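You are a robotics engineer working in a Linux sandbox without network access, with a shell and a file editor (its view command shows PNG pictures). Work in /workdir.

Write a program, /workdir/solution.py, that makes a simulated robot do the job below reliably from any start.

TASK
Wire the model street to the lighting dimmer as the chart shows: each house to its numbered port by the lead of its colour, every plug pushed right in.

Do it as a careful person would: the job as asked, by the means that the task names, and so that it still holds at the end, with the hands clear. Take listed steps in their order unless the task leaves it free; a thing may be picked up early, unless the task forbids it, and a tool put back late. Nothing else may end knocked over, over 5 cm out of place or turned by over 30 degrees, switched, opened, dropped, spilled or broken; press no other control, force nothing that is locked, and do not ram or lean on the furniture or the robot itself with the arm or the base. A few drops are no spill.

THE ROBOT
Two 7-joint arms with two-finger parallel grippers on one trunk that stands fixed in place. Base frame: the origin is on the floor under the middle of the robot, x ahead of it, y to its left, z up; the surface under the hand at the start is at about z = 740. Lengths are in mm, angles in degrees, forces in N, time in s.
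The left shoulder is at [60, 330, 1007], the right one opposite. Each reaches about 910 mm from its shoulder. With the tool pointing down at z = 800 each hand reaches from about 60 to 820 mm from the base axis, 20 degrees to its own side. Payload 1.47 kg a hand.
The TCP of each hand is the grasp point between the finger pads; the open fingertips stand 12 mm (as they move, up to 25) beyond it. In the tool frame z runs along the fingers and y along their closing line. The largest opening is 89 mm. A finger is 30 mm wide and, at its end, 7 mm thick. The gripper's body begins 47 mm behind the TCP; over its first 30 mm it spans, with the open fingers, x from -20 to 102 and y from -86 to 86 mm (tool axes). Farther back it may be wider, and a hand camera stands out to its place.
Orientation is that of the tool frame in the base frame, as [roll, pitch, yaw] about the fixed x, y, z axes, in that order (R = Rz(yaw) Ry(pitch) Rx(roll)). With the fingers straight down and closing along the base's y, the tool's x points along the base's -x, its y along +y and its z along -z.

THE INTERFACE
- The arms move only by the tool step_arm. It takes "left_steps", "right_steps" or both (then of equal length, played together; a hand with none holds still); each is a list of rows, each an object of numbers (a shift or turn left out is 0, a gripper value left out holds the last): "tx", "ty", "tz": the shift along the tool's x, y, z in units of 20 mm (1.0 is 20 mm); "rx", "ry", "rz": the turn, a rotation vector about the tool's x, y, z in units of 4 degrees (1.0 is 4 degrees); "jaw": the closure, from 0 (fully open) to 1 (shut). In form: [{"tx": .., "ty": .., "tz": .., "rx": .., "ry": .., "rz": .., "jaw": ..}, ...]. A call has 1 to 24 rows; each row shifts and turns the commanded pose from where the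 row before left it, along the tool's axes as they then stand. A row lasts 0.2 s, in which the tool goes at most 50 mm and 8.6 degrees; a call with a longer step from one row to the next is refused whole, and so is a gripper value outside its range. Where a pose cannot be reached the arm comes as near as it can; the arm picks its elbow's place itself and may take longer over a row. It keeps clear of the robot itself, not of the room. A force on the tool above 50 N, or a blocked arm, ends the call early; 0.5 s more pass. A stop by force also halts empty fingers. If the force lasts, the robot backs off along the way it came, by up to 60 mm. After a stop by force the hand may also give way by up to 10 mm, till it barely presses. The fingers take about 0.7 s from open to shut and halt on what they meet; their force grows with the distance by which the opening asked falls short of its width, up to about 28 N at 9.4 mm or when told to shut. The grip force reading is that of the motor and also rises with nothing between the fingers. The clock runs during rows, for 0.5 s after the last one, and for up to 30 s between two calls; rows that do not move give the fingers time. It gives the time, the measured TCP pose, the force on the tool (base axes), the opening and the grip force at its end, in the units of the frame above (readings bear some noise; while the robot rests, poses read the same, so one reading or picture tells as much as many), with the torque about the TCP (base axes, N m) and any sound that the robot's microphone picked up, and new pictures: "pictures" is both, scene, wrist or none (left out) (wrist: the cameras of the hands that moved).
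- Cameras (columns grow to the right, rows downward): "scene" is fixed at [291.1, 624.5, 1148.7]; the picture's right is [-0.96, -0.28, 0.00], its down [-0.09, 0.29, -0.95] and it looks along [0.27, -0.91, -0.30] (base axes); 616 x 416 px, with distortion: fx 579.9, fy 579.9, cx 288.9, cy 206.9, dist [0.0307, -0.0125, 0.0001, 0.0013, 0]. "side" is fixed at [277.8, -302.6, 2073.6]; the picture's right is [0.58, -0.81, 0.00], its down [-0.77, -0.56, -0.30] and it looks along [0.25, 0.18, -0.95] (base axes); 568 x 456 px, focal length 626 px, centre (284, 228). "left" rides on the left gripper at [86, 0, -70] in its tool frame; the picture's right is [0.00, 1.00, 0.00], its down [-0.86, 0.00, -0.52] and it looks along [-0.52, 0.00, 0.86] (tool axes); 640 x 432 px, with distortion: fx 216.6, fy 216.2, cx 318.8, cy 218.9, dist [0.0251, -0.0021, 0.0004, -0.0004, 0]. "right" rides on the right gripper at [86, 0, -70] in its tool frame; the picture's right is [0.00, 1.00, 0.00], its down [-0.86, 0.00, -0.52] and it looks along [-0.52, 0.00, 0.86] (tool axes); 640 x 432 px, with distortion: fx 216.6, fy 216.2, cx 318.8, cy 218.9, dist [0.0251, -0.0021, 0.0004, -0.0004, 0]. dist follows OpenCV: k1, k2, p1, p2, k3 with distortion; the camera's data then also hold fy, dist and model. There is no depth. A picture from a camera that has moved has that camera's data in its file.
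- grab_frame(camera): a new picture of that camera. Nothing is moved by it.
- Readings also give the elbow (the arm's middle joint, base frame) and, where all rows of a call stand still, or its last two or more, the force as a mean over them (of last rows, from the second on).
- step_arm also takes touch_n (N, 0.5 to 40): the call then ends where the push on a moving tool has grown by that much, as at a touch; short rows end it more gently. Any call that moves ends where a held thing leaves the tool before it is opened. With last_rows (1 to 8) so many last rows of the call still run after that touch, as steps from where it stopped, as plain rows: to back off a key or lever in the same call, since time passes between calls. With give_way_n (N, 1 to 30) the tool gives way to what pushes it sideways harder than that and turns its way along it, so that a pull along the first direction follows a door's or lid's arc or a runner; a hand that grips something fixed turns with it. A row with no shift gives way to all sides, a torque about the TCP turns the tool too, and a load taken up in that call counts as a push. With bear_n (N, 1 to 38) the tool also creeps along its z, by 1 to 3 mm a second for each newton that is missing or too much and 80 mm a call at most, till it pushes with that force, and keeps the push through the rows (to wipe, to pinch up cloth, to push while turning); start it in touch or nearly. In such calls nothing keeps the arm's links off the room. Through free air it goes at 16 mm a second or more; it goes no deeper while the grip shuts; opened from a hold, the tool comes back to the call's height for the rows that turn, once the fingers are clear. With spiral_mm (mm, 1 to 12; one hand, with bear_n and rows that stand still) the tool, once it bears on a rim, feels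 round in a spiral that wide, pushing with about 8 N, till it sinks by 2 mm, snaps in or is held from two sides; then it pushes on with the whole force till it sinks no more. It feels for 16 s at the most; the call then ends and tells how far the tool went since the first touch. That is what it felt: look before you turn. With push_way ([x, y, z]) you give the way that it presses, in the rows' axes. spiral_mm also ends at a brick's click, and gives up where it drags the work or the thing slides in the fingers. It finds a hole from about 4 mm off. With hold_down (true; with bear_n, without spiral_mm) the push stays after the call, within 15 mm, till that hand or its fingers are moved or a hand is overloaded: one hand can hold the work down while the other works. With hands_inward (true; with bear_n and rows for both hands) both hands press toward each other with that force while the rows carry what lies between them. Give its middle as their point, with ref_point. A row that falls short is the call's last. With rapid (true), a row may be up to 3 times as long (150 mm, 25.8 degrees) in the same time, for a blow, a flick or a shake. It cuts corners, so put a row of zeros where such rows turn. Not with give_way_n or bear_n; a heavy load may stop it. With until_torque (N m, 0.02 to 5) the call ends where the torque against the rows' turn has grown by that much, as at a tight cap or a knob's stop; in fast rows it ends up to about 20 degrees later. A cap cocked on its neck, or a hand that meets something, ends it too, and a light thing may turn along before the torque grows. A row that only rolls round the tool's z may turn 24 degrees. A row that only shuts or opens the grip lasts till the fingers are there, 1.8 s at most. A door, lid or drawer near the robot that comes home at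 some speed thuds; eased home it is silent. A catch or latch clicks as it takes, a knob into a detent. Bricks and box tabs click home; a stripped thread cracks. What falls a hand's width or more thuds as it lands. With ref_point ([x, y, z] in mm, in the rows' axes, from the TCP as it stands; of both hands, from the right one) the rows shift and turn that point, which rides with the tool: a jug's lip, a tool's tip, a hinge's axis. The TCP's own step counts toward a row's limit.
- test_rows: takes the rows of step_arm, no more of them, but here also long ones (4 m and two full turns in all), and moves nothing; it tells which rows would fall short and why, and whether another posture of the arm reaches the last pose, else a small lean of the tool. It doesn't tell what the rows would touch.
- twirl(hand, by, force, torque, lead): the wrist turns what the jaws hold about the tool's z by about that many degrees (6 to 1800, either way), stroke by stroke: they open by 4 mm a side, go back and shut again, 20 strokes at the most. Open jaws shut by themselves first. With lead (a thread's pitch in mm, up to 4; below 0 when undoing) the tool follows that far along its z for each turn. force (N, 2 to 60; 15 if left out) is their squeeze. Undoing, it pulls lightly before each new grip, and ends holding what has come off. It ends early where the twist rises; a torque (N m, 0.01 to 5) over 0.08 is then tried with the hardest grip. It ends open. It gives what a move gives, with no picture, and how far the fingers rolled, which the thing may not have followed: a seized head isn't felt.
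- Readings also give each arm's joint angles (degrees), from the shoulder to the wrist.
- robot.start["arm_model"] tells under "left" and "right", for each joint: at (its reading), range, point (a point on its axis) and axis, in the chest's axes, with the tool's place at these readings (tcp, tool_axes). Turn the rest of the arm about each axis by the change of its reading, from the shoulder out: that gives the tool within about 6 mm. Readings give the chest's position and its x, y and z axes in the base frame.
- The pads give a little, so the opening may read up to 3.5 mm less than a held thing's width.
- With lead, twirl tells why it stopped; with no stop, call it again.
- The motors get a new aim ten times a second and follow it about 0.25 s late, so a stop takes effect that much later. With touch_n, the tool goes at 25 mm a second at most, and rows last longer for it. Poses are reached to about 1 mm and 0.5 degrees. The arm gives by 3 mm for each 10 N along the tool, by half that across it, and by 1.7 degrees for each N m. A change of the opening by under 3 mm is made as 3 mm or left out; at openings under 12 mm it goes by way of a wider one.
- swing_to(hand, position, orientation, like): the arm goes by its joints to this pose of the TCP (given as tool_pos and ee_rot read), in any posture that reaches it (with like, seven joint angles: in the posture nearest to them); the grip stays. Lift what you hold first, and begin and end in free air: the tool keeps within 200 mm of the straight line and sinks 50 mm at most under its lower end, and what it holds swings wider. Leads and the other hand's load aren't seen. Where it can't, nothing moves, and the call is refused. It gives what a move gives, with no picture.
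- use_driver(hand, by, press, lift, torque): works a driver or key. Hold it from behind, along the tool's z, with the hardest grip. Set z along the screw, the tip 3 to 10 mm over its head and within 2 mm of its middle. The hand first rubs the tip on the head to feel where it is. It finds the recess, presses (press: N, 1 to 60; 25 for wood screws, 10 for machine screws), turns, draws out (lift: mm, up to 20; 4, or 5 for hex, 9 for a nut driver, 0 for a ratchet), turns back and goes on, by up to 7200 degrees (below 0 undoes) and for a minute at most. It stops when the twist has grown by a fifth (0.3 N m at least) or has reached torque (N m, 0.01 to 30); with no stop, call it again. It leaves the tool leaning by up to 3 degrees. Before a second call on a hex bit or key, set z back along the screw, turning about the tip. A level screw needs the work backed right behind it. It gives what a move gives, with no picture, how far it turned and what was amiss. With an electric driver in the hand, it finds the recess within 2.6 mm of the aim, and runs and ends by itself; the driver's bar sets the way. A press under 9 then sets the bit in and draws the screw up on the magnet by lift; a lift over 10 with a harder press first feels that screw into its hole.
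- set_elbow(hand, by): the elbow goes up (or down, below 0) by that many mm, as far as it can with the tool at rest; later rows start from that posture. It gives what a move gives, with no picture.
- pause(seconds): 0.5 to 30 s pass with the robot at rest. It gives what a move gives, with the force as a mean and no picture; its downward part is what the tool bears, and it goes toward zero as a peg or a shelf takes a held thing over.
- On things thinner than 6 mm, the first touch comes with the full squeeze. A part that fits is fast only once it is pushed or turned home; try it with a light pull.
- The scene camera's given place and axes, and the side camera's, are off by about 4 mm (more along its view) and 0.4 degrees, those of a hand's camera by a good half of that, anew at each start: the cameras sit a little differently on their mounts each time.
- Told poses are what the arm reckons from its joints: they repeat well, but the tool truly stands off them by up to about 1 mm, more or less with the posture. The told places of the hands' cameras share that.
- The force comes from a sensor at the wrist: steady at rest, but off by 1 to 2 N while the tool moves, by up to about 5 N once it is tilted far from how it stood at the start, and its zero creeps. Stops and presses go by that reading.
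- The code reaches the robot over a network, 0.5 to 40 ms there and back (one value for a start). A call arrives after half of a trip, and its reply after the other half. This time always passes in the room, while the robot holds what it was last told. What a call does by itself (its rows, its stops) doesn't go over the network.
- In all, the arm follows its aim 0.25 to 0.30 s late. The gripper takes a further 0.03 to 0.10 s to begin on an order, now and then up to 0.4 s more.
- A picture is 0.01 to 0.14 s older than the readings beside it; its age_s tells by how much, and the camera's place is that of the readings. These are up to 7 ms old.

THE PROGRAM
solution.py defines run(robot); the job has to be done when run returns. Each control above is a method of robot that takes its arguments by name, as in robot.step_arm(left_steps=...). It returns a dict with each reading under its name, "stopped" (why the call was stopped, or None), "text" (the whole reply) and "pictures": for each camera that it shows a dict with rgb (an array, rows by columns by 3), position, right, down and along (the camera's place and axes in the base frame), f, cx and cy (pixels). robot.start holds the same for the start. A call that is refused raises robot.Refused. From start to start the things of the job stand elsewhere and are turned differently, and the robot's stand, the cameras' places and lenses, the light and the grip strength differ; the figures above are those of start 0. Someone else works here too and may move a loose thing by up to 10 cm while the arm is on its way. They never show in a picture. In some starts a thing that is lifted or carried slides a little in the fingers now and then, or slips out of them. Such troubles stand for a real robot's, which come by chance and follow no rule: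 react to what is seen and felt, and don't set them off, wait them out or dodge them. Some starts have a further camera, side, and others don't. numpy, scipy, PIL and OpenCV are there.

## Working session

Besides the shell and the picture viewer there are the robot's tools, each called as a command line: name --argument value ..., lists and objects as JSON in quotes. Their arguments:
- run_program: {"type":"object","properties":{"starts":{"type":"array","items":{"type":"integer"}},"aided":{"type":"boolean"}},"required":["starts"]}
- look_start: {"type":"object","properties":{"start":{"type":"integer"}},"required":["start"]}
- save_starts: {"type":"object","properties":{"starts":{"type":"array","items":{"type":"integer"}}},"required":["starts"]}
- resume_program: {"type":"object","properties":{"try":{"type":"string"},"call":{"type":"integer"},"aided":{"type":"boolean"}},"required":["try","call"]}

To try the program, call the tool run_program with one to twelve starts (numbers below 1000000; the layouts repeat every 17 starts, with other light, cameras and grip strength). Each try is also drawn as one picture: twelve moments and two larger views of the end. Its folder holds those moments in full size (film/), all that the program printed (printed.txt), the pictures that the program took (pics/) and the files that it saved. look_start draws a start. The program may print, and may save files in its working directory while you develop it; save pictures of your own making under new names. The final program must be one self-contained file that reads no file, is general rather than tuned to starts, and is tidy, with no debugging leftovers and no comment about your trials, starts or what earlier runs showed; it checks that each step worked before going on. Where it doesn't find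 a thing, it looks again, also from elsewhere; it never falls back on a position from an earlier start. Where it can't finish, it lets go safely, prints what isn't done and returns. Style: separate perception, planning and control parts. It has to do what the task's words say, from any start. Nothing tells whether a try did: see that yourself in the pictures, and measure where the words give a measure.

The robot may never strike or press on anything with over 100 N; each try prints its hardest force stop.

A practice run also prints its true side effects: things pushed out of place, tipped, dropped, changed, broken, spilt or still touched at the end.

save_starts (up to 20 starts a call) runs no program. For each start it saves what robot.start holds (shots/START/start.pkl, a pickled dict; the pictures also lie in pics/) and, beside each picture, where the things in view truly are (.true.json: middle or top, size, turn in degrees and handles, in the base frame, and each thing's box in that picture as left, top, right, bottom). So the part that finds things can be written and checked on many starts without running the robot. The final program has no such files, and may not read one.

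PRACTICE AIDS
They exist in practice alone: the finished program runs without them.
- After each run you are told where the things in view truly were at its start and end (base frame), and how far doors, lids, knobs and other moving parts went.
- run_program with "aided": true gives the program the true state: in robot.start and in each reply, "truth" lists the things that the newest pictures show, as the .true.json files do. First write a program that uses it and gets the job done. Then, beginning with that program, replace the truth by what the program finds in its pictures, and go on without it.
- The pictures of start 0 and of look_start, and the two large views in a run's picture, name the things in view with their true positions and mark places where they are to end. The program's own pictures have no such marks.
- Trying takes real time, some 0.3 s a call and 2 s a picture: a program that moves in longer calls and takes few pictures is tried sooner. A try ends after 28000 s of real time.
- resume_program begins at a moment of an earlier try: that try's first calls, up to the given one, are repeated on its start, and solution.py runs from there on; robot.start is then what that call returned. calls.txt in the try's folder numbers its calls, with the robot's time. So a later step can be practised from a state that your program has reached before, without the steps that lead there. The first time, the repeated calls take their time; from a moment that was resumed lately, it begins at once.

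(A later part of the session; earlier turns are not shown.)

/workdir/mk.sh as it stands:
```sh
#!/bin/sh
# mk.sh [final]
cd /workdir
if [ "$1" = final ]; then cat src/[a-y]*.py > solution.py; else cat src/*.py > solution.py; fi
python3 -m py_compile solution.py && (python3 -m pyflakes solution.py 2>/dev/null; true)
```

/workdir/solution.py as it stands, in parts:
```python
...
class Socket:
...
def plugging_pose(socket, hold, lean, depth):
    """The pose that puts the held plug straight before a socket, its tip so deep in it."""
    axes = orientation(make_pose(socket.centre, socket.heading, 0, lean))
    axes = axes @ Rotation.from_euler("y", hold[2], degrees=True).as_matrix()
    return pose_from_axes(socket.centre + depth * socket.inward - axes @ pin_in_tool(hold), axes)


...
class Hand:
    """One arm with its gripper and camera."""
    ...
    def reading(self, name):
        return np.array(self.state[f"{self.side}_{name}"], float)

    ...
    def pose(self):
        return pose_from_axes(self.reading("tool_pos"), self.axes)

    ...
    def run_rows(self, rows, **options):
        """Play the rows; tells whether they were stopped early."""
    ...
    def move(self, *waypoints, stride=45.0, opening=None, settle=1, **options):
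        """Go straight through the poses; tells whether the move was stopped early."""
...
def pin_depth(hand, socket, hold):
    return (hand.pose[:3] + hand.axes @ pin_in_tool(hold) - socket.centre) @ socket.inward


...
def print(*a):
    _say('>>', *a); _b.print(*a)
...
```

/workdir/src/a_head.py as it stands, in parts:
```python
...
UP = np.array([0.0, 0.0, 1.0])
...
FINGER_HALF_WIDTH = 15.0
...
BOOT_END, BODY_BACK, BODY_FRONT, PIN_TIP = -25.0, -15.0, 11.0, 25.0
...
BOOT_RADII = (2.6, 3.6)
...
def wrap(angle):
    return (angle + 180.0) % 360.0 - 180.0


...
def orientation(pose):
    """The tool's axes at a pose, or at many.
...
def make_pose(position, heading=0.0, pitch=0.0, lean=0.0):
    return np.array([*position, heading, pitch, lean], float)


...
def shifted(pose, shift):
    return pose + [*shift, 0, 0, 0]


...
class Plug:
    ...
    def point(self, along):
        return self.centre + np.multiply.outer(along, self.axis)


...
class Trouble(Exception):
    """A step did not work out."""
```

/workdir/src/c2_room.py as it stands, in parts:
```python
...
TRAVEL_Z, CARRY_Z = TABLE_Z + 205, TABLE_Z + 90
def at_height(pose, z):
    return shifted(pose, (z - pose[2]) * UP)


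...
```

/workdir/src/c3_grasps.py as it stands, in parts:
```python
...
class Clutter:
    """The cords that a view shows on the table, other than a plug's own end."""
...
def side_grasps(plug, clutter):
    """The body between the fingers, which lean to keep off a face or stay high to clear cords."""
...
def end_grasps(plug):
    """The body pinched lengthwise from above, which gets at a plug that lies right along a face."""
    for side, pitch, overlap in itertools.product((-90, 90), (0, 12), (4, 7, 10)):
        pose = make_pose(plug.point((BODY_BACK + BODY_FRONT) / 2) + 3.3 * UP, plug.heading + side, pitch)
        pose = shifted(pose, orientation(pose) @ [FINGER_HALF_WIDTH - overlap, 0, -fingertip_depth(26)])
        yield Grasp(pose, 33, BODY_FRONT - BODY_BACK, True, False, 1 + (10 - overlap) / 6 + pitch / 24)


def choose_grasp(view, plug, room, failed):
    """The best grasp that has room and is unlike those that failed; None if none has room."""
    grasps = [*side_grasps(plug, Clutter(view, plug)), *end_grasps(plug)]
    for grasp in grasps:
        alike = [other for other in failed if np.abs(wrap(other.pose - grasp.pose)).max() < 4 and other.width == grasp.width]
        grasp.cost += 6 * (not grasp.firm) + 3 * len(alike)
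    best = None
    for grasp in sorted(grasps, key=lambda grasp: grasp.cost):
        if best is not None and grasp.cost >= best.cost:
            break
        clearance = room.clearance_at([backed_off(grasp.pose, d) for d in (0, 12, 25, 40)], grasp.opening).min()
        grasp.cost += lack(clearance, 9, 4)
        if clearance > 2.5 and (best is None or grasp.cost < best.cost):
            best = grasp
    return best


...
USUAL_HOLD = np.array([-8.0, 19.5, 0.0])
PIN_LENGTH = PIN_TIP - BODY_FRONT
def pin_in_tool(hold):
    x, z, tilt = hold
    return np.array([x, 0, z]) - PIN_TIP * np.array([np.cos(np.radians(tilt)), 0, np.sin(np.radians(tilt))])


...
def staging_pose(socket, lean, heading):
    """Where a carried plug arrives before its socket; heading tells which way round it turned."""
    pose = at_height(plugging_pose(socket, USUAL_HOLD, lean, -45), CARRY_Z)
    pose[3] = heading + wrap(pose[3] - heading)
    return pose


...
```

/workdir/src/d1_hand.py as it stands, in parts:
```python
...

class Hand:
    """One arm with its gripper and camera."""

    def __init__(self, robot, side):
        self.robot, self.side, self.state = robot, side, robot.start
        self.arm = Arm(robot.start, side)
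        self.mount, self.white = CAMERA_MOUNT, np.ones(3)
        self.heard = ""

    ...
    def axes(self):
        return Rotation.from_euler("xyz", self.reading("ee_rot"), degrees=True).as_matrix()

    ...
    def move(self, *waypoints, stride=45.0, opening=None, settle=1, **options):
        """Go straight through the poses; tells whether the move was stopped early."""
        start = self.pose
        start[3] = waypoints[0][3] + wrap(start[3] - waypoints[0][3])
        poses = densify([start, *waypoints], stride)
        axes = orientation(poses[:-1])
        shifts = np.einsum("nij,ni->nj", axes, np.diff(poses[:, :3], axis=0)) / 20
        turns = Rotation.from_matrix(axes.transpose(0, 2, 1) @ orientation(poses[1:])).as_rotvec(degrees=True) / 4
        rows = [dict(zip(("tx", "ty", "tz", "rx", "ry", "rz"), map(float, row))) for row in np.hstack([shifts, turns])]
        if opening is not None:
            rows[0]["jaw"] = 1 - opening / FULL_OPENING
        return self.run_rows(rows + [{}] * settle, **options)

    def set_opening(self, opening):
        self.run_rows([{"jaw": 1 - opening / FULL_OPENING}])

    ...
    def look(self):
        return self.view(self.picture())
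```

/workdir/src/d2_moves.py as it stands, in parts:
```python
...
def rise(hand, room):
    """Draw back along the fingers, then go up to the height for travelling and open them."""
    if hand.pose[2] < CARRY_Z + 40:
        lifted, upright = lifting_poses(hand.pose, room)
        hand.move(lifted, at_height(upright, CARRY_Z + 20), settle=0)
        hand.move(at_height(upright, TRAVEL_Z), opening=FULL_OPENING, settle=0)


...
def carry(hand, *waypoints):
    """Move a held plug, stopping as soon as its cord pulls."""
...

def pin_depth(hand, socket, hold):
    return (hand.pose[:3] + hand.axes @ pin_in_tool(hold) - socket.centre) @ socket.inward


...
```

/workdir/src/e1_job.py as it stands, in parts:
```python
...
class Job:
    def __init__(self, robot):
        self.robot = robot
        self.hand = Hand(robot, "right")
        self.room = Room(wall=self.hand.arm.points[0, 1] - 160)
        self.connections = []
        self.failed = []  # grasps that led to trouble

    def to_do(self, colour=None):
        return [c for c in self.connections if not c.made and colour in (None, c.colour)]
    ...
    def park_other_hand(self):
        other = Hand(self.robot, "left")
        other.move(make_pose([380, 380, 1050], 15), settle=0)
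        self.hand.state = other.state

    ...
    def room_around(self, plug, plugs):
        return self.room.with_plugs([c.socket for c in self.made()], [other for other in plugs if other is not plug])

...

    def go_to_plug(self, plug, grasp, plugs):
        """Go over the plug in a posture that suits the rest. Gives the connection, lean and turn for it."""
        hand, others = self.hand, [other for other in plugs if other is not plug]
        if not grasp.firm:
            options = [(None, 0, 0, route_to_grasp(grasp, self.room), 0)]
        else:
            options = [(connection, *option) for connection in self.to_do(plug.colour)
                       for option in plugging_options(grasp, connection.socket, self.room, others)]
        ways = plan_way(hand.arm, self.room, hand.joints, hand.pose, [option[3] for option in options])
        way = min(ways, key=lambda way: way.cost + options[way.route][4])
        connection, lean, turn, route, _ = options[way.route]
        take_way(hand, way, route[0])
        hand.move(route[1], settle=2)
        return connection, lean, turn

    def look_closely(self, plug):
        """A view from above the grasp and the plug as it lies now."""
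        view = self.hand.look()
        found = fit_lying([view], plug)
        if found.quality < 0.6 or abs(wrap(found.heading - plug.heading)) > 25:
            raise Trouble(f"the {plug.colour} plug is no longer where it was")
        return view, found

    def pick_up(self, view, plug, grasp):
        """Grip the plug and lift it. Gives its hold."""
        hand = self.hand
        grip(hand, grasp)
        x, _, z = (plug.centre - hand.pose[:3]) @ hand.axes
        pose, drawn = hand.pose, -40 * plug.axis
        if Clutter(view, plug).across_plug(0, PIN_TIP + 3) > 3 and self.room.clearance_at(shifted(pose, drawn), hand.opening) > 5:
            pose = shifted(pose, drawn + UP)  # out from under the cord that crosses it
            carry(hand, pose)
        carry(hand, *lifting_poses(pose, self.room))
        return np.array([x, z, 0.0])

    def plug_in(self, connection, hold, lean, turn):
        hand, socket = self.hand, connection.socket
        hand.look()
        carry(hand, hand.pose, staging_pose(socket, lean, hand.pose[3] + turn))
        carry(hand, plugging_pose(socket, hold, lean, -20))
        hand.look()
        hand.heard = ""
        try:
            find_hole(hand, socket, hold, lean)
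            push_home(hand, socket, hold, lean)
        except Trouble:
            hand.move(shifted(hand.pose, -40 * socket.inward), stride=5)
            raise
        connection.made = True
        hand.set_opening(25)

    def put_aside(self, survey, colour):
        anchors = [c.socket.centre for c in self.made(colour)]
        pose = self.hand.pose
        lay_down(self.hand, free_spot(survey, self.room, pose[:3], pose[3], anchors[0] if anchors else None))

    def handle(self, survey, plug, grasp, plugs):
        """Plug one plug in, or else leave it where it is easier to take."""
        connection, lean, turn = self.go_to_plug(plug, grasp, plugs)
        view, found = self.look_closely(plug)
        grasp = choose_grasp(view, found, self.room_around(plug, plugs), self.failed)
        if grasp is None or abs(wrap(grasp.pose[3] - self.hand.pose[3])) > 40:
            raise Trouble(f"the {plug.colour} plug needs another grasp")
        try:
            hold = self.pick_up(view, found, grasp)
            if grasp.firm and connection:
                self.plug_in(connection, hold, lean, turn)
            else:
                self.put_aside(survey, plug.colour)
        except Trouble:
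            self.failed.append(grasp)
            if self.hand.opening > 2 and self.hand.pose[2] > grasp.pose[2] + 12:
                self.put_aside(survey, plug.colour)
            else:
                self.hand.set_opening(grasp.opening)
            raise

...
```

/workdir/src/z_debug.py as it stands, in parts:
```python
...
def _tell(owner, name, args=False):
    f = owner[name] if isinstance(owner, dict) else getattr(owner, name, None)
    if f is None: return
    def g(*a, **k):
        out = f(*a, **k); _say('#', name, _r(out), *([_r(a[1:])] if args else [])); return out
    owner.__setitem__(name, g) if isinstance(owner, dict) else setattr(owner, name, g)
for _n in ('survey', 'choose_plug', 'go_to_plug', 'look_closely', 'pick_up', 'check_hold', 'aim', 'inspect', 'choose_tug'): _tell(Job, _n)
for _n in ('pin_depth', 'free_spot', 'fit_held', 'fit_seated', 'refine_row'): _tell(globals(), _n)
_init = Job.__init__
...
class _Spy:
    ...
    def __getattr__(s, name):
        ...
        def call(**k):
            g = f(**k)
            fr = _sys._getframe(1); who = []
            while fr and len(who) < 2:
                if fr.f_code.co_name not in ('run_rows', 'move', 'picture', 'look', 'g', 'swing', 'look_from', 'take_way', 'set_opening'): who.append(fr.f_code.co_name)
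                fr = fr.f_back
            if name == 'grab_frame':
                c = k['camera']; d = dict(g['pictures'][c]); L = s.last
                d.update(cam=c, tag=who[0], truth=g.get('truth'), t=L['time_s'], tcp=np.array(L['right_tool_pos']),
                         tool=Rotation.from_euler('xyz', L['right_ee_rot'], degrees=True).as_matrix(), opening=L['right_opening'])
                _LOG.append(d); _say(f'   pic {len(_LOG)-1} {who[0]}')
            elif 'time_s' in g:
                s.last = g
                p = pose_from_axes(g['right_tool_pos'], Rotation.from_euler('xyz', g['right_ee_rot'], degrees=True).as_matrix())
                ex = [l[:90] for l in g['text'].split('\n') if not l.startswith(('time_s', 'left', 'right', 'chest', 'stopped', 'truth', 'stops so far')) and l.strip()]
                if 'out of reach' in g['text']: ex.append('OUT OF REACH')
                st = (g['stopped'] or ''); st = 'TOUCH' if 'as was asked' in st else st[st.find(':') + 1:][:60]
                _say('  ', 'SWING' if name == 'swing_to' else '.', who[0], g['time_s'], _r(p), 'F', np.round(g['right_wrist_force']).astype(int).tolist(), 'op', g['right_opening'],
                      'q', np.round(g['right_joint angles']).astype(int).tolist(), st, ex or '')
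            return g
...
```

View /workdir/v/a.png

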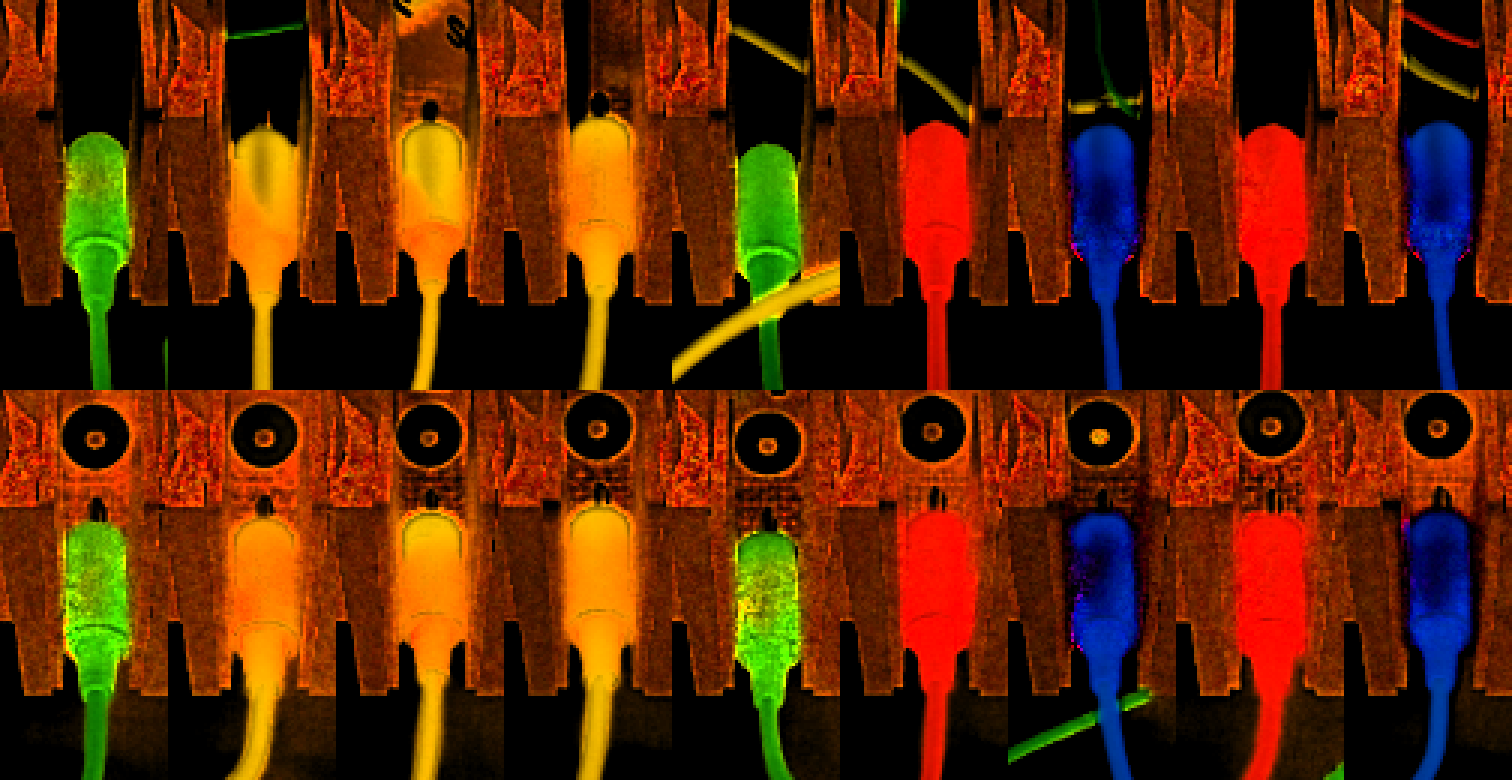

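```bash
cd /workdir; grep -n -E "14[6-9]\.|15[0-9]\." runs/011_start13/calls.txt | cut -c1-120
cat > x1.py <<'E'

class Arm:
    def __init__(s,*a): pass
def run(robot):
    hand=Hand(robot,'right'); so=Socket(np.array([668.,-196.,774.]),0.); hold=np.array([-14,23.2,0.])
    def say(t):
        print(t,hand.pose.round(1).tolist(),'F',hand.reading('wrist_force').tolist(),'T',hand.reading('torque').tolist(),'d%.1f'%pin_depth(hand,so,hold),hand.opening,hand.state.get('heard',''),(hand.state['stopped'] or '')[30:50])
    def servo(sign,n,until):
        for i in range(n):
            F=hand.reading('wrist_force')-F0; T=hand.reading('torque')-T0
            shift=np.array([sign*1.5,F[1]*.12,F[2]*.25])@hand.axes/20
            turn=np.array([0,T[1]*1.2,T[2]*1.2])@hand.axes/4
            hand.run_rows([dict(zip(('tx','ty','tz','rx','ry','rz'),map(float,[*shift,*turn])))]); say(sign)
            if until(): break
    hand.move(plugging_pose(so,hold,0,-3),stride=8,settle=3); say('pre')
    F0,T0=hand.reading('wrist_force'),hand.reading('torque')
    hand.move(plugging_pose(so,hold,0,10),stride=2,touch_n=5); say('touch')
    if pin_depth(hand,so,hold)<4:
        hand.run_rows([{}]*3,bear_n=8,spiral_mm=3,push_way=[-1,0,0]); say('spiral')
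    servo(1,20,lambda:'snap' in hand.heard)
    servo(1,2,lambda:False)
    servo(-1,34,lambda:pin_depth(hand,so,hold)<5)
    hand.heard=''
    hand.run_rows([{}]*3,bear_n=25,spiral_mm=2,push_way=[-1,0,0]); say('spiral25'); print(hand.state['time_s'],hand.state['text'][-300:])
E
cat src/[a-d]*.py x1.py > solution.py
```

```text
69:69 146.8 s step_arm
70:70 149.1 s step_arm
71:71 149.1 s grab_frame
72:72 150.3 s step_arm
73:73 152.1 s step_arm
74:74 155.1 s step_arm
75:75 157.3 s step_arm
```

resume_program --try "011_start13" --call 71

```text
start 13: the program ran to its end; ended at 183 s after 31 calls; force stops 0; side effects: yellow lead b is still touched; picture: runs/012_start13/film.png
truly, at the start (base frame, mm): red lead middle [467.0, 107.0, 742.0]; red jack plug middle [505.0, -17.0, 746.0], turned -173.0 degrees; red jack plug middle [459.0, -22.0, 746.0], turned -173.0 degrees; yellow lead middle [622.0, -296.0, 742.0]; yellow jack plug middle [617.0, -167.0, 746.0], turned -7.0 degrees; yellow jack plug middle [661.0, -173.0, 746.0], turned -7.0 degrees; green lead middle [597.0, 56.0, 742.0]; green jack plug middle [622.0, -74.0, 746.0], turned 169.0 degrees; green jack plug middle [578.0, -66.0, 746.0], turned 169.0 degrees; blue lead middle [397.0, -361.0, 728.0]; blue jack plug middle [432.0, -238.0, 746.0], turned -32.0 degrees; blue jack plug middle [473.0, -263.0, 746.0], turned -32.0 degrees; flat card box left front ear middle [467.0, 248.0, 741.0], turned to -0.0 degrees (shut 90.0, open 0.0); flat card box inner wall middle [573.0, 194.0, 741.0], turned to 0.0 degrees (shut 90.0, open 0.0); flat card box wall top middle [573.0, 221.0, 741.0], turned to -0.0 degrees (shut 90.0, open 0.0)
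truly, at the end (base frame, mm): red lead middle [467.0, 107.0, 742.0]; red jack plug middle [505.0, -17.0, 746.0], turned -173.0 degrees; red jack plug middle [459.0, -22.0, 746.0], turned -173.0 degrees; yellow lead middle [561.0, -88.0, 759.0]; yellow jack plug middle [657.0, 6.0, 774.0], turned -90.0 degrees; yellow jack plug middle [653.0, -196.0, 773.0], turned -89.0 degrees; green lead middle [555.0, 30.0, 746.0]; green jack plug middle [657.0, -54.0, 774.0], turned -90.0 degrees; green jack plug middle [577.0, -68.0, 746.0], turned -173.0 degrees; blue lead middle [397.0, -361.0, 728.0]; blue jack plug middle [432.0, -238.0, 746.0], turned -32.0 degrees; blue jack plug middle [473.0, -263.0, 746.0], turned -32.0 degrees; wiring chart middle [939.0, -96.0, 873.0], turned -101.0 degrees; flat card box left side middle [467.0, 350.0, 741.0], turned to -0.0 degrees (shut 90.0, open 0.0); flat card box left back ear middle [467.0, 451.0, 741.0], turned to 0.0 degrees (shut 90.0, open 0.0); flat card box left front ear middle [467.0, 248.0, 741.0], turned to -0.0 degrees (shut 90.0, open 0.0)
truly, parts that move: flat card box left front ear turns from 90 (shut) to 0 (open) degrees: -0 at the start, -0 to -0 on the way, -0 at the end; flat card box inner wall turns from 90 (shut) to 0 (open) degrees: 0 at the start, 0 to 0 on the way, 0 at the end; flat card box wall top turns from 90 (shut) to 0 (open) degrees: -0 at the start, -0 to -0 on the way, -0 at the end; flat card box left side turns from 90 (shut) to 0 (open) degrees: -0 at the start, -0 to -0 on the way, -0 at the end; flat card box left back ear turns from 90 (shut) to 0 (open) degrees: 0 at the start, 0 to 0 on the way, 0 at the end; flat card box front wall turns from 90 (shut) to 0 (open) degrees: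 -0 at the start, -0 to -0 on the way, -0 at the end; flat card box right front ear turns from 90 (shut) to 0 (open) degrees: -0 at the start, -0 to -0 on the way, -0 at the end
7 12.4  
1 [638.7, -195.8, 797.7, 0.0, -1.5, -0.4] F [-15.3, -0.4, 3.4] T [-0.02, 0.2, -0.02] d9.1 12.4  
1 [639.3, -195.8, 797.8, 0.0, -1.8, -0.1] F [-16.7, -0.3, 2.5] T [-0.02, 0.29, -0.01] d9.6 12.4  
1 [641.6, -195.5, 798.4, -0.1, -2.5, -0.1] F [-15.1, -0.3, 1.4] T [-0.03, 0.27, -0.01] d11.6 12.4  
1 [642.5, -195.7, 798.4, -0.1, -2.6, -0.1] F [-16.4, -0.4, 1.7] T [-0.04, 0.32, -0.02] d12.4 12.4 snap 
1 [643.4, -195.4, 798.3, -0.2, -3.3, -0.4] F [-17.0, -0.7, 1.2] T [-0.04, 0.35, -0.02] d13.0 12.4  
1 [644.1, -195.8, 798.3, -0.1, -3.8, -0.1] F [-18.6, 0.2, 1.5] T [-0.06, 0.35, 0.0] d13.5 12.4  
-1 [644.1, -195.8, 798.3, -0.1, -3.9, -0.2] F [-14.3, 0.4, 0.0] T [-0.04, 0.29, -0.01] d13.4 12.4  
-1 [644.2, -196.0, 798.3, -0.0, -4.0, 0.1] F [-12.1, 0.8, -0.8] T [-0.04, 0.21, -0.01] d13.5 12.4  
-1 [644.2, -195.9, 798.3, -0.0, -4.1, -0.2] F [-5.5, 0.9, -3.0] T [-0.01, 0.18, 0.0] d13.4 12.4  
-1 [644.1, -195.9, 798.2, 0.0, -3.9, -0.2] F [-3.6, 0.1, -2.8] T [-0.01, 0.15, 0.0] d13.4 12.4  
-1 [644.2, -195.9, 798.3, 0.1, -4.1, -0.2] F [-2.3, 1.2, -5.7] T [0.03, 0.04, 0.01] d13.4 12.4  
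-1 [644.1, -195.9, 798.2, 0.1, -3.9, -0.2] F [2.3, 1.0, -4.9] T [0.03, 0.05, 0.04] d13.4 12.4  
-1 [644.0, -196.0, 798.1, 0.2, -3.7, -0.2] F [4.0, 1.4, -4.1] T [0.03, 0.01, 0.04] d13.4 12.4  
-1 [643.9, -195.9, 798.0, 0.1, -3.4, -0.2] F [6.8, 1.0, -3.7] T [0.01, -0.05, 0.03] d13.5 12.4  
-1 [643.7, -195.9, 797.8, 0.1, -3.1, -0.2] F [11.8, 0.8, -4.5] T [0.0, -0.12, 0.02] d13.4 12.4  
-1 [643.9, -196.2, 797.8, 0.1, -2.8, -0.2] F [12.7, 1.2, -3.5] T [0.01, -0.17, 0.03] d13.7 12.4  
-1 [643.5, -196.1, 797.7, -0.0, -2.7, -0.2] F [14.9, 0.8, -4.1] T [0.01, -0.23, 0.02] d13.4 12.4  
-1 [642.1, -196.2, 797.6, -0.0, -2.1, 0.2] F [14.9, 0.8, -2.6] T [0.03, -0.2, 0.01] d12.2 12.4  
-1 [641.0, -195.9, 797.3, 0.0, -1.7, -0.1] F [14.1, 0.8, -0.8] T [0.04, -0.23, 0.03] d11.3 12.4  
-1 [636.5, -196.0, 797.1, -0.0, -1.9, 0.0] F [4.6, 0.8, 3.3] T [0.01, -0.26, 0.03] d6.7 12.4  
-1 [632.9, -195.9, 797.2, -0.1, -1.8, -0.1] F [1.2, 0.3, 2.9] T [0.01, -0.09, 0.01] d3.2 12.4 pop 
spiral25 [644.5, -195.6, 798.4, -0.0, -12.1, -0.7] F [-0.9, 0.2, -0.8] T [0.06, 0.11, 0.01] d9.8 12.4   it sank and bears a
182.8 [10.0, -360.0]
the right tool went since the first touch: [10.2, 0.3, 2.5]
chest position: [-0.1, 0.0, 1006.8]
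chest axes: [[1.0, 0.0, 0.0], [0.0, 1.0, 0.0], [0.0, 0.0, 1.0]]
stopped in row 3 (right hand): it sank and bears again, or is held from two sides; the commanded pose is now the measured one
```

```bash
cd /workdir; head -6 runs/012_start13/printed.txt | cut -c1-150
python3 - <<'E'
s=open('src/d2_moves.py').read()
i=s.index('def pin_depth')
s=s[:i]+'''class Plugging:
    """One plug being pushed into one socket, by feel. Begin it with the hand touching nothing."""

    def __init__(self, hand, socket, hold, lean):
        self.hand, self.socket, self.hold, self.lean = hand, socket, hold, lean
        self.rest_force = hand.reading("wrist_force")
        hand.heard = ""

    def pose(self, depth):
        return plugging_pose(self.socket, self.hold, self.lean, depth)

    @property
    def tip(self):
        return self.hand.pose[:3] + self.hand.axes @ pin_in_tool(self.hold)

    @property
    def depth(self):
        return (self.tip - self.socket.centre) @ self.socket.inward

    @property
    def force(self):
        return self.hand.reading("wrist_force") - self.rest_force

    @property
    def push(self):
        return -self.force @ self.socket.inward

    @property
    def snapped(self):
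        return "snap" in self.hand.heard

    def find_hole(self):
        """Bring the pin into the socket's mouth, feeling round for it if it meets the rim."""
        self.hand.move(self.pose(-6), stride=8)
        self.hand.move(self.pose(10), stride=2, touch_n=5)
        for reach in (3, 6):
            if self.depth < 4:
                way = (self.socket.inward @ self.hand.axes).tolist()
                self.hand.run_rows([{}] * 3, bear_n=8, spiral_mm=reach, push_way=way)
        if self.depth < 4:
            raise Trouble("the pin did not find the hole")

    def step(self, wanted_push):
        """One step toward a push, giving way to side forces and keeping the plug straight."""
        hand, socket = self.hand, self.socket
        shift = np.clip(0.4 * (wanted_push - self.push), -6, 2.5) * socket.inward
        shift += np.clip(0.12 * self.force @ socket.left, -1, 1) * socket.left + np.clip(0.25 * self.force[2], -1.5, 1.5) * UP
        turn = 0.7 * Rotation.from_matrix(hand.axes.T @ orientation(self.pose(0))).as_rotvec(degrees=True)
        hand.run_rows([make_row(shift @ hand.axes, np.clip(turn, -2, 2))], ref_point=pin_in_tool(self.hold).tolist())

    def press(self, most):
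        """Push till the plug snaps home, slides in the fingers or takes the most force; then ease off.

        Tells whether it is home.
        """
        for _ in range(24):
            if self.snapped or self.push > most or self.depth > PIN_LENGTH + 2.5 or self.hand.state["stopped"] and self.push > 20:
                break
            self.step(most + 4)
        home = self.snapped or (self.push > most and self.hand.opening < 11 and abs(self.depth - PIN_LENGTH) < 2)
        if self.snapped:
            self.step(most)
        for _ in range(6):
            if self.push > 3:
                self.step(0)
        return home

    def press_on_shoulder(self):
        """Push a plug that is part way in by the back of its body, where it cannot slide."""
        self.hand.set_opening(20)
        self.hold = np.array([BODY_BACK - FINGER_HALF_WIDTH, 18.0, 0.0])
        self.hand.move(self.pose(2), stride=8)
        self.hand.set_opening(2 * BOOT_RADII[1] + 1.5)
        self.hand.move(self.pose(PIN_LENGTH + 4), stride=2, touch_n=5)
        return self.press(40)
'''
open('src/d2_moves.py','w').write(s)

s=open('src/d1_hand.py').read()
s=s.replace('''        rows = [dict(zip(("tx", "ty", "tz", "rx", "ry", "rz"), map(float, row))) for row in np.hstack([shifts, turns])]
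''','''        rows = [make_row(shift, turn) for shift, turn in zip(shifts, turns)]
''').replace('axis=0)) / 20','axis=0))').replace('as_rotvec(degrees=True) / 4','as_rotvec(degrees=True)')
s=s.replace('class Hand:','''def make_row(shift, turn=(0, 0, 0)):
    """A row for step_arm from a shift and a rotation vector in the tool frame."""
    return dict(zip(("tx", "ty", "tz", "rx", "ry", "rz"), map(float, [*np.divide(shift, 20), *np.divide(turn, 4)])))


class Hand:''')
open('src/d1_hand.py','w').write(s)

s=open('src/c3_grasps.py').read()
s=s.replace('''    for side, pitch, overlap in itertools.product((-90, 90), (0, 12), (4, 7, 10)):
        pose = make_pose(plug.point((BODY_BACK + BODY_FRONT) / 2) + 3.3 * UP, plug.heading + side, pitch)
''','''    for side, askew, pitch, overlap in itertools.product((-90, 90), (0, -8, 8), (0, 12), (9, 5, 2)):
        pose = make_pose(plug.point((BODY_BACK + BODY_FRONT) / 2) + 3.3 * UP, wrap(plug.heading + side + askew), pitch)
''').replace("1 + (10 - overlap) / 6 + pitch / 24)","1 + (9 - overlap) / 3 + abs(askew) / 8 + pitch / 24)")
s=s.replace('''def choose_grasp(view, plug, room, failed):
    """The best grasp that has room and is unlike those that failed; None if none has room."""
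    grasps = [*side_grasps(plug, Clutter(view, plug)), *end_grasps(plug)]
''','''def choose_grasp(view, plug, room, failed, heading=None):
    """The best grasp (near a heading) that has room and is unlike those that failed; or None."""
    grasps = [grasp for grasp in (*side_grasps(plug, Clutter(view, plug)), *end_grasps(plug))
              if heading is None or abs(wrap(grasp.pose[3] - heading)) < 35]
''')
open('src/c3_grasps.py','w').write(s)

s=open('src/e1_job.py').read()
s=s.replace("make_pose([380, 380, 1050], 15)","make_pose([290, 380, 1000], 15)")
s=s.replace('''        self.failed = []  # grasps that led to trouble
''','''        self.failed = []  # grasps that led to trouble
        self.aim_errors = []  # where seated plugs were felt to be, from where their sockets were seen
''')
i=s.index('    def plug_in('); j=s.index('    def put_aside')
s=s[:i]+'''    def felt_socket(self, connection):
        error = np.clip(np.median(self.aim_errors, 0), -3, 3) if self.aim_errors else 0
        return Socket(connection.socket.centre + error, connection.socket.heading)

    def plug_in(self, connection, hold, lean, turn):
        hand, socket = self.hand, self.felt_socket(connection)
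        carry(hand, hand.pose, staging_pose(socket, lean, hand.pose[3] + turn))
        hand.look()
        carry(hand, plugging_pose(socket, hold, lean, -20))
        plugging = Plugging(hand, socket, hold, lean)
        try:
            plugging.find_hole()
        except Trouble:
            hand.move(shifted(hand.pose, -40 * socket.inward), stride=5)
            raise
        if plugging.press(30):
            self.aim_errors.append(plugging.tip - PIN_LENGTH * socket.inward - connection.socket.centre)
            connection.made = True
        else:
            connection.made = plugging.press_on_shoulder()
        hand.set_opening(25)

'''+s[j:]
i=s.index('        connection, lean, turn = self.go_to_plug'); j=s.index('        try:\n            hold = self.pick_up')
s=s[:i]+'''        room = self.room_around(plug, plugs)
        others = [other for other in plugs if other is not plug]
        for may_turn in (True, False):
            connection, lean, turn = self.go_to_plug(plug, grasp, others)
            view, plug = self.look_closely(plug)
            planned, grasp = grasp, choose_grasp(view, plug, room, self.failed, None if may_turn else grasp.pose[3])
            if grasp is None:
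                self.failed.append(planned)
                raise Trouble(f"there is no room to grasp the {plug.colour} plug")
            if abs(wrap(grasp.pose[3] - planned.pose[3])) < 35:
                break
            rise(self.hand, self.room)
'''+s[j:].replace('self.pick_up(view, found, grasp)','self.pick_up(view, plug, grasp)')
s=s.replace('''    def go_to_plug(self, plug, grasp, plugs):''','''    def go_to_plug(self, plug, grasp, others):''').replace('''        hand, others = self.hand, [other for other in plugs if other is not plug]
''','''        hand = self.hand
''')
open('src/e1_job.py','w').write(s)
s=open('src/c3_grasps.py').read()
s=s.replace("at_height(plugging_pose(socket, USUAL_HOLD, lean, -45), CARRY_Z)","at_height(plugging_pose(socket, USUAL_HOLD, lean, -70), CARRY_Z - 12)")
open('src/c3_grasps.py','w').write(s)
s=open('src/z_debug.py').read()
s=s.replace("for _n in ('pin_depth', ","for _n in ('press', 'press_on_shoulder'): _tell(Plugging, _n)\nfor _n in (")
s=s.replace("'F', np.round(g['right_wrist_force']).astype(int).tolist(),","'F', np.round(g['right_wrist_force']).astype(int).tolist(), 'g', g['right_grasp_force'],")
open('src/z_debug.py','w').write(s)
E
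./mk.sh
```

```text
pre [626.1, -196.4, 797.1, 0.0, -0.4, 0.0] F [0.0, 0.2, 0.1] T [-0.03, 0.0, 0.0] d-3.1 12.4  
touch [633.5, -195.7, 796.8, 0.1, -0.1, -0.2] F [1.1, 0.3, -0.6] T [-0.01, -0.05, 0.02] d4.5 12.4   the force on the to
1 [633.4, -195.6, 796.6, 0.0, 0.2, -0.1] F [-3.8, -0.8, 1.5] T [0.01, 0.0, -0.02] d4.5 12.4  
1 [633.5, -195.7, 796.8, 0.1, -0.1, -0.1] F [-5.2, -0.1, 0.7] T [0.01, 0.06, 0.01] d4.5 12.4  
1 [635.5, -195.8, 796.8, 0.0, -0.1, -0.1] F [-5.1, -0.6, 0.7] T [-0.02, 0.07, -0.02] d6.5 12.4  
1 [636.5, -195.8, 796.9, 0.1, -0.4, -0.2] F [-6.1, -0.4, 1.5] T [0.0, 0.08, -0.01] d7.3 12.4  
```

```bash
cd /workdir; sed -i 's/ or self.hand.state\["stopped"\] and self.push > 20:/:/' src/d2_moves.py; ./mk.sh
```

```text
(no output)
```

run_program --starts '[0,1,7,10]' --aided true

```text
start 0: the program ran to its end; ended at 543 s after 276 calls; force stops 0; side effects: none; picture: runs/013_start0/film.png
truly, at the start (base frame, mm): red lead middle [512.0, 50.0, 742.0]; red jack plug middle [488.0, -77.0, 746.0], turned 159.0 degrees; red jack plug middle [446.0, -60.0, 746.0], turned 159.0 degrees; yellow lead middle [581.0, -378.0, 743.0]; yellow jack plug middle [605.0, -251.0, 746.0], turned -21.0 degrees; yellow jack plug middle [648.0, -268.0, 746.0], turned -21.0 degrees; green lead middle [608.0, -46.0, 742.0]; green jack plug middle [635.0, -173.0, 746.0], turned -178.0 degrees; green jack plug middle [590.0, -174.0, 746.0], turned -178.0 degrees; blue lead middle [546.0, -273.0, 742.0]; blue jack plug middle [482.0, -161.0, 746.0], turned 20.0 degrees; blue jack plug middle [525.0, -146.0, 746.0], turned 20.0 degrees; flat card box inner wall middle [573.0, 194.0, 741.0], turned to 0.0 degrees (shut 90.0, open 0.0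); flat card box left front ear middle [467.0, 248.0, 741.0], turned to -0.0 degrees (shut 90.0, open 0.0); flat card box wall top middle [573.0, 221.0, 741.0], turned to -0.0 degrees (shut 90.0, open 0.0); flat card box front wall middle [573.0, 249.0, 741.0], turned to -0.0 degrees (shut 90.0, open 0.0)
truly, at the end (base frame, mm): red lead middle [510.0, 88.0, 748.0]; red jack plug middle [657.0, 66.0, 774.0], turned -90.0 degrees; red jack plug middle [446.0, -60.0, 746.0], turned 159.0 degrees; yellow lead middle [569.0, -358.0, 743.0]; yellow jack plug middle [610.0, -249.0, 746.0], turned -28.0 degrees; yellow jack plug middle [599.0, -228.0, 746.0], turned -12.0 degrees; green lead middle [580.0, -206.0, 755.0]; green jack plug middle [657.0, -54.0, 774.0], turned -90.0 degrees; green jack plug middle [657.0, -346.0, 774.0], turned -90.0 degrees; blue lead middle [581.0, -211.0, 762.0]; blue jack plug middle [657.0, -114.0, 774.0], turned -90.0 degrees; blue jack plug middle [657.0, -296.0, 774.0], turned -90.0 degrees; flat card box left side middle [467.0, 350.0, 741.0], turned to -0.0 degrees (shut 90.0, open 0.0); flat card box left back ear middle [467.0, 451.0, 741.0], turned to -0.0 degrees (shut 90.0, open 0.0); flat card box left front ear middle [467.0, 248.0, 741.0], turned to 0.0 degrees (shut 90.0, open 0.0); wiring chart middle [904.0, -117.0, 873.0], turned -80.0 degrees
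truly, parts that move: flat card box inner wall turns from 90 (shut) to 0 (open) degrees: 0 at the start, 0 to 0 on the way, 0 at the end; flat card box left front ear turns from 90 (shut) to 0 (open) degrees: -0 at the start, -0 to -0 on the way, 0 at the end; flat card box wall top turns from 90 (shut) to 0 (open) degrees: -0 at the start, -0 to -0 on the way, 0 at the end; flat card box front wall turns from 90 (shut) to 0 (open) degrees: -0 at the start, -0 to -0 on the way, -0 at the end; flat card box left side turns from 90 (shut) to 0 (open) degrees: -0 at the start, -0 to -0 on the way, -0 at the end; flat card box left back ear turns from 90 (shut) to 0 (open) degrees: 0 at the start, 0 to 0 on the way, -0 at the end; flat card box left lid wing turns from 90 (shut) to 0 (open) degrees: 0 at the start, 0 to 0 on the way, 0 at the end; flat card box right front ear turns from 90 (shut) to 0 (open) degrees: -0 at the start, -0 to -0 on the way, 0 at the end
Trying again: the fingers are empty.
Trying again: the fingers landed on something.
Trying again: the yellow plug is no longer where it was.
Trying again: the yellow plug is no longer where it was.
Trying again: the yellow plug is no longer where it was.
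Trying again: the yellow plug is no longer where it was.
Trying again: the yellow plug is no longer where it was.
Trying again: the fingers are empty.
Trying again: the yellow plug is no longer where it was.
Trying again: the yellow plug is no longer where it was.
Not done: the red lead's plug in its port.
Not done: the yellow lead's plug in its house.
Not done: the yellow lead's plug in its port.

start 1: the program ran to its end; ended at 492 s after 265 calls; force stops 0; side effects: none; picture: runs/013_start1/film.png
truly, at the start (base frame, mm): red lead middle [409.0, 61.0, 742.0]; red jack plug middle [443.0, -64.0, 746.0], turned -175.0 degrees; red jack plug middle [398.0, -68.0, 746.0], turned -175.0 degrees; yellow lead middle [594.0, -299.0, 743.0]; yellow jack plug middle [564.0, -192.0, 746.0], turned 35.0 degrees; yellow jack plug middle [600.0, -167.0, 746.0], turned 34.0 degrees; green lead middle [569.0, 43.0, 742.0]; green jack plug middle [553.0, -89.0, 746.0], turned 151.0 degrees; green jack plug middle [514.0, -67.0, 746.0], turned 151.0 degrees; blue lead middle [476.0, -364.0, 742.0]; blue jack plug middle [424.0, -246.0, 746.0], turned 13.0 degrees; blue jack plug middle [468.0, -235.0, 746.0], turned 13.0 degrees; flat card box inner wall middle [523.0, 194.0, 741.0], turned to 0.0 degrees (shut 90.0, open 0.0); flat card box wall top middle [523.0, 221.0, 741.0], turned to -0.0 degrees (shut 90.0, open 0.0); flat card box left front ear middle [417.0, 248.0, 741.0], turned to -0.0 degrees (shut 90.0, open 0.0); flat card box front wall middle [523.0, 249.0, 741.0], turned to -0.0 degrees (shut 90.0, open 0.0)
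truly, at the end (base frame, mm): red lead middle [510.0, -93.0, 756.0]; red jack plug middle [606.0, 66.0, 774.0], turned -90.0 degrees; red jack plug middle [607.0, -246.0, 774.0], turned -90.0 degrees; yellow lead middle [506.0, -96.0, 764.0]; yellow jack plug middle [607.0, 6.0, 774.0], turned -90.0 degrees; yellow jack plug middle [607.0, -196.0, 774.0], turned -90.0 degrees; green lead middle [515.0, -197.0, 753.0]; green jack plug middle [607.0, -54.0, 774.0], turned -90.0 degrees; green jack plug middle [607.0, -346.0, 774.0], turned -90.0 degrees; blue lead middle [504.0, -214.0, 760.0]; blue jack plug middle [607.0, -114.0, 774.0], turned -90.0 degrees; blue jack plug middle [607.0, -296.0, 774.0], turned -90.0 degrees; flat card box left side middle [417.0, 350.0, 741.0], turned to -0.0 degrees (shut 90.0, open 0.0); flat card box left back ear middle [417.0, 451.0, 741.0], turned to 0.0 degrees (shut 90.0, open 0.0); flat card box left front ear middle [417.0, 248.0, 741.0], turned to -0.0 degrees (shut 90.0, open 0.0); wiring chart middle [860.0, -168.0, 873.0], turned -96.0 degrees
truly, parts that move: flat card box inner wall turns from 90 (shut) to 0 (open) degrees: 0 at the start, 0 to 0 on the way, 0 at the end; flat card box wall top turns from 90 (shut) to 0 (open) degrees: -0 at the start, -0 to -0 on the way, -0 at the end; flat card box left front ear turns from 90 (shut) to 0 (open) degrees: -0 at the start, -0 to -0 on the way, -0 at the end; flat card box front wall turns from 90 (shut) to 0 (open) degrees: -0 at the start, -0 to -0 on the way, -0 at the end; flat card box left side turns from 90 (shut) to 0 (open) degrees: -0 at the start, -0 to -0 on the way, -0 at the end; flat card box left back ear turns from 90 (shut) to 0 (open) degrees: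 0 at the start, 0 to 0 on the way, 0 at the end; flat card box left lid wing turns from 90 (shut) to 0 (open) degrees: 0 at the start, 0 to 0 on the way, 0 at the end; flat card box right front ear turns from 90 (shut) to 0 (open) degrees: -0 at the start, -0 to -0 on the way, -0 at the end
Trying again: the fingers are empty.
Trying again: the fingers are empty.

start 7: the program ran to its end; ended at 537 s after 267 calls; force stops 0; side effects: none; picture: runs/013_start7/film.png
truly, at the start (base frame, mm): red lead middle [540.0, 80.0, 743.0]; red jack plug middle [514.0, -47.0, 746.0], turned 158.0 degrees; red jack plug middle [471.0, -27.0, 746.0], turned 160.0 degrees; yellow lead middle [562.0, -421.0, 743.0]; yellow jack plug middle [549.0, -294.0, 746.0], turned -26.0 degrees; yellow jack plug middle [589.0, -313.0, 746.0], turned -26.0 degrees; green lead middle [502.0, 53.0, 743.0]; green jack plug middle [602.0, -31.0, 746.0], turned -141.0 degrees; green jack plug middle [566.0, -58.0, 746.0], turned -143.0 degrees; blue lead middle [601.0, -339.0, 742.0]; blue jack plug middle [582.0, -211.0, 746.0], turned -2.0 degrees; blue jack plug middle [628.0, -212.0, 746.0], turned -2.0 degrees; flat card box inner wall middle [573.0, 194.0, 741.0], turned to 0.0 degrees (shut 90.0, open 0.0); flat card box left front ear middle [467.0, 248.0, 741.0], turned to -0.0 degrees (shut 90.0, open 0.0); flat card box wall top middle [573.0, 221.0, 741.0], turned to -0.0 degrees (shut 90.0, open 0.0); flat card box front wall middle [573.0, 249.0, 741.0], turned to -0.0 degrees (shut 90.0, open 0.0)
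truly, at the end (base frame, mm): red lead middle [605.0, -77.0, 755.0]; red jack plug middle [657.0, -246.0, 774.0], turned -90.0 degrees; red jack plug middle [657.0, 66.0, 774.0], turned -90.0 degrees; yellow lead middle [581.0, -132.0, 760.0]; yellow jack plug middle [657.0, -196.0, 774.0], turned -90.0 degrees; yellow jack plug middle [657.0, 6.0, 774.0], turned -90.0 degrees; green lead middle [564.0, -188.0, 757.0]; green jack plug middle [657.0, -54.0, 774.0], turned -90.0 degrees; green jack plug middle [657.0, -346.0, 774.0], turned -90.0 degrees; blue lead middle [551.0, -197.0, 753.0]; blue jack plug middle [657.0, -114.0, 774.0], turned -90.0 degrees; blue jack plug middle [657.0, -296.0, 774.0], turned -90.0 degrees; flat card box left side middle [467.0, 350.0, 741.0], turned to -0.0 degrees (shut 90.0, open 0.0); flat card box left back ear middle [467.0, 451.0, 741.0], turned to 0.0 degrees (shut 90.0, open 0.0); wiring chart middle [917.0, -225.0, 873.0], turned -101.0 degrees; flat card box left front ear middle [467.0, 248.0, 741.0], turned to -0.0 degrees (shut 90.0, open 0.0)
truly, parts that move: flat card box inner wall turns from 90 (shut) to 0 (open) degrees: 0 at the start, 0 to 0 on the way, 0 at the end; flat card box left front ear turns from 90 (shut) to 0 (open) degrees: -0 at the start, -0 to -0 on the way, -0 at the end; flat card box wall top turns from 90 (shut) to 0 (open) degrees: -0 at the start, -0 to -0 on the way, -0 at the end; flat card box front wall turns from 90 (shut) to 0 (open) degrees: -0 at the start, -0 to -0 on the way, -0 at the end; flat card box left side turns from 90 (shut) to 0 (open) degrees: -0 at the start, -0 to -0 on the way, -0 at the end; flat card box left back ear turns from 90 (shut) to 0 (open) degrees: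 0 at the start, 0 to 0 on the way, 0 at the end; flat card box left lid wing turns from 90 (shut) to 0 (open) degrees: 0 at the start, 0 to 0 on the way, 0 at the end; flat card box right front ear turns from 90 (shut) to 0 (open) degrees: -0 at the start, -0 to -0 on the way, -0 at the end
Trying again: the cord has caught on something.
Trying again: the fingers are empty.
Trying again: the fingers are empty.

start 10: the program ran to its end; ended at 418 s after 234 calls; force stops 8, the hardest at 71 N; side effects: green lead is still touched; picture: runs/013_start10/film.png
truly, at the start (base frame, mm): red lead middle [433.0, 42.0, 742.0]; red jack plug middle [409.0, -84.0, 746.0], turned 159.0 degrees; red jack plug middle [366.0, -68.0, 746.0], turned 159.0 degrees; yellow lead middle [513.0, -287.0, 743.0]; yellow jack plug middle [509.0, -157.0, 746.0], turned -14.0 degrees; yellow jack plug middle [555.0, -166.0, 746.0], turned -6.0 degrees; green lead middle [529.0, 48.0, 742.0]; green jack plug middle [536.0, -83.0, 746.0], turned 163.0 degrees; green jack plug middle [493.0, -70.0, 746.0], turned 163.0 degrees; blue lead middle [505.0, -355.0, 743.0]; blue jack plug middle [470.0, -233.0, 746.0], turned 6.0 degrees; blue jack plug middle [515.0, -225.0, 746.0], turned -2.0 degrees; flat card box inner wall middle [473.0, 194.0, 741.0], turned to 0.0 degrees (shut 90.0, open 0.0); flat card box wall top middle [473.0, 221.0, 741.0], turned to -0.0 degrees (shut 90.0, open 0.0); flat card box front wall middle [473.0, 249.0, 741.0], turned to -0.0 degrees (shut 90.0, open 0.0); flat card box left front ear middle [367.0, 248.0, 741.0], turned to -0.0 degrees (shut 90.0, open 0.0)
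truly, at the end (base frame, mm): red lead middle [446.0, 45.0, 742.0]; red jack plug middle [468.0, -87.0, 746.0], turned 178.0 degrees; red jack plug middle [366.0, -68.0, 746.0], turned 158.0 degrees; yellow lead middle [502.0, -158.0, 775.0]; yellow jack plug middle [557.0, 6.0, 774.0], turned -90.0 degrees; yellow jack plug middle [557.0, -196.0, 774.0], turned -89.0 degrees; green lead middle [471.0, -187.0, 814.0]; green jack plug middle [556.0, -54.0, 775.0], turned -87.0 degrees; green jack plug middle [557.0, -346.0, 774.0], turned -91.0 degrees; blue lead middle [417.0, -298.0, 748.0]; blue jack plug middle [414.0, -214.0, 746.0], turned -61.0 degrees; blue jack plug middle [557.0, -296.0, 774.0], turned -91.0 degrees; flat card box left side middle [367.0, 350.0, 741.0], turned to -0.0 degrees (shut 90.0, open 0.0); flat card box left back ear middle [367.0, 451.0, 741.0], turned to 0.0 degrees (shut 90.0, open 0.0); flat card box left front ear middle [367.0, 248.0, 741.0], turned to -0.0 degrees (shut 90.0, open 0.0); wiring chart middle [757.0, -73.0, 873.0], turned -89.0 degrees
truly, parts that move: flat card box inner wall turns from 90 (shut) to 0 (open) degrees: 0 at the start, 0 to 0 on the way, 0 at the end; flat card box wall top turns from 90 (shut) to 0 (open) degrees: -0 at the start, -0 to -0 on the way, -0 at the end; flat card box front wall turns from 90 (shut) to 0 (open) degrees: -0 at the start, -0 to -0 on the way, -0 at the end; flat card box left front ear turns from 90 (shut) to 0 (open) degrees: -0 at the start, -0 to -0 on the way, -0 at the end; flat card box left side turns from 90 (shut) to 0 (open) degrees: -0 at the start, -0 to -0 on the way, -0 at the end; flat card box left back ear turns from 90 (shut) to 0 (open) degrees: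 0 at the start, 0 to 0 on the way, 0 at the end; flat card box right front ear turns from 90 (shut) to 0 (open) degrees: -0 at the start, -0 to -0 on the way, -0 at the end
Trying again: the fingers are empty.
Trying again: the fingers are empty.
Trying again: the cord has caught on something.
Trying again: the cord has caught on something.
Trying again: the arm did not get to where it should.
Trying again: the arm did not get to where it should.
Trying again: the arm did not get to where it should.
Trying again: the arm did not get to where it should.
Trying again: the arm did not get to where it should.
Trying again: the arm did not get to where it should.
^^^^^^^^^^
  File "solution.py", line 1069, in travel
    take_way(hand, plan_way(hand.arm, room, hand.joints, hand.pose, [route])[0], route[0])
    ~~~~~~~~^^^^^^^^^^^^^^^^^^^^^^^^^^^^^^^^^^^^^^^^^^^^^^^^^^^^^^^^^^^^^^^^^^^^^^^^^^^^^^
  File "solution.py", line 1064, in take_way
    raise Trouble("the arm did not get to where it should")
<run_path>.Trouble: the arm did not get to where it should
```

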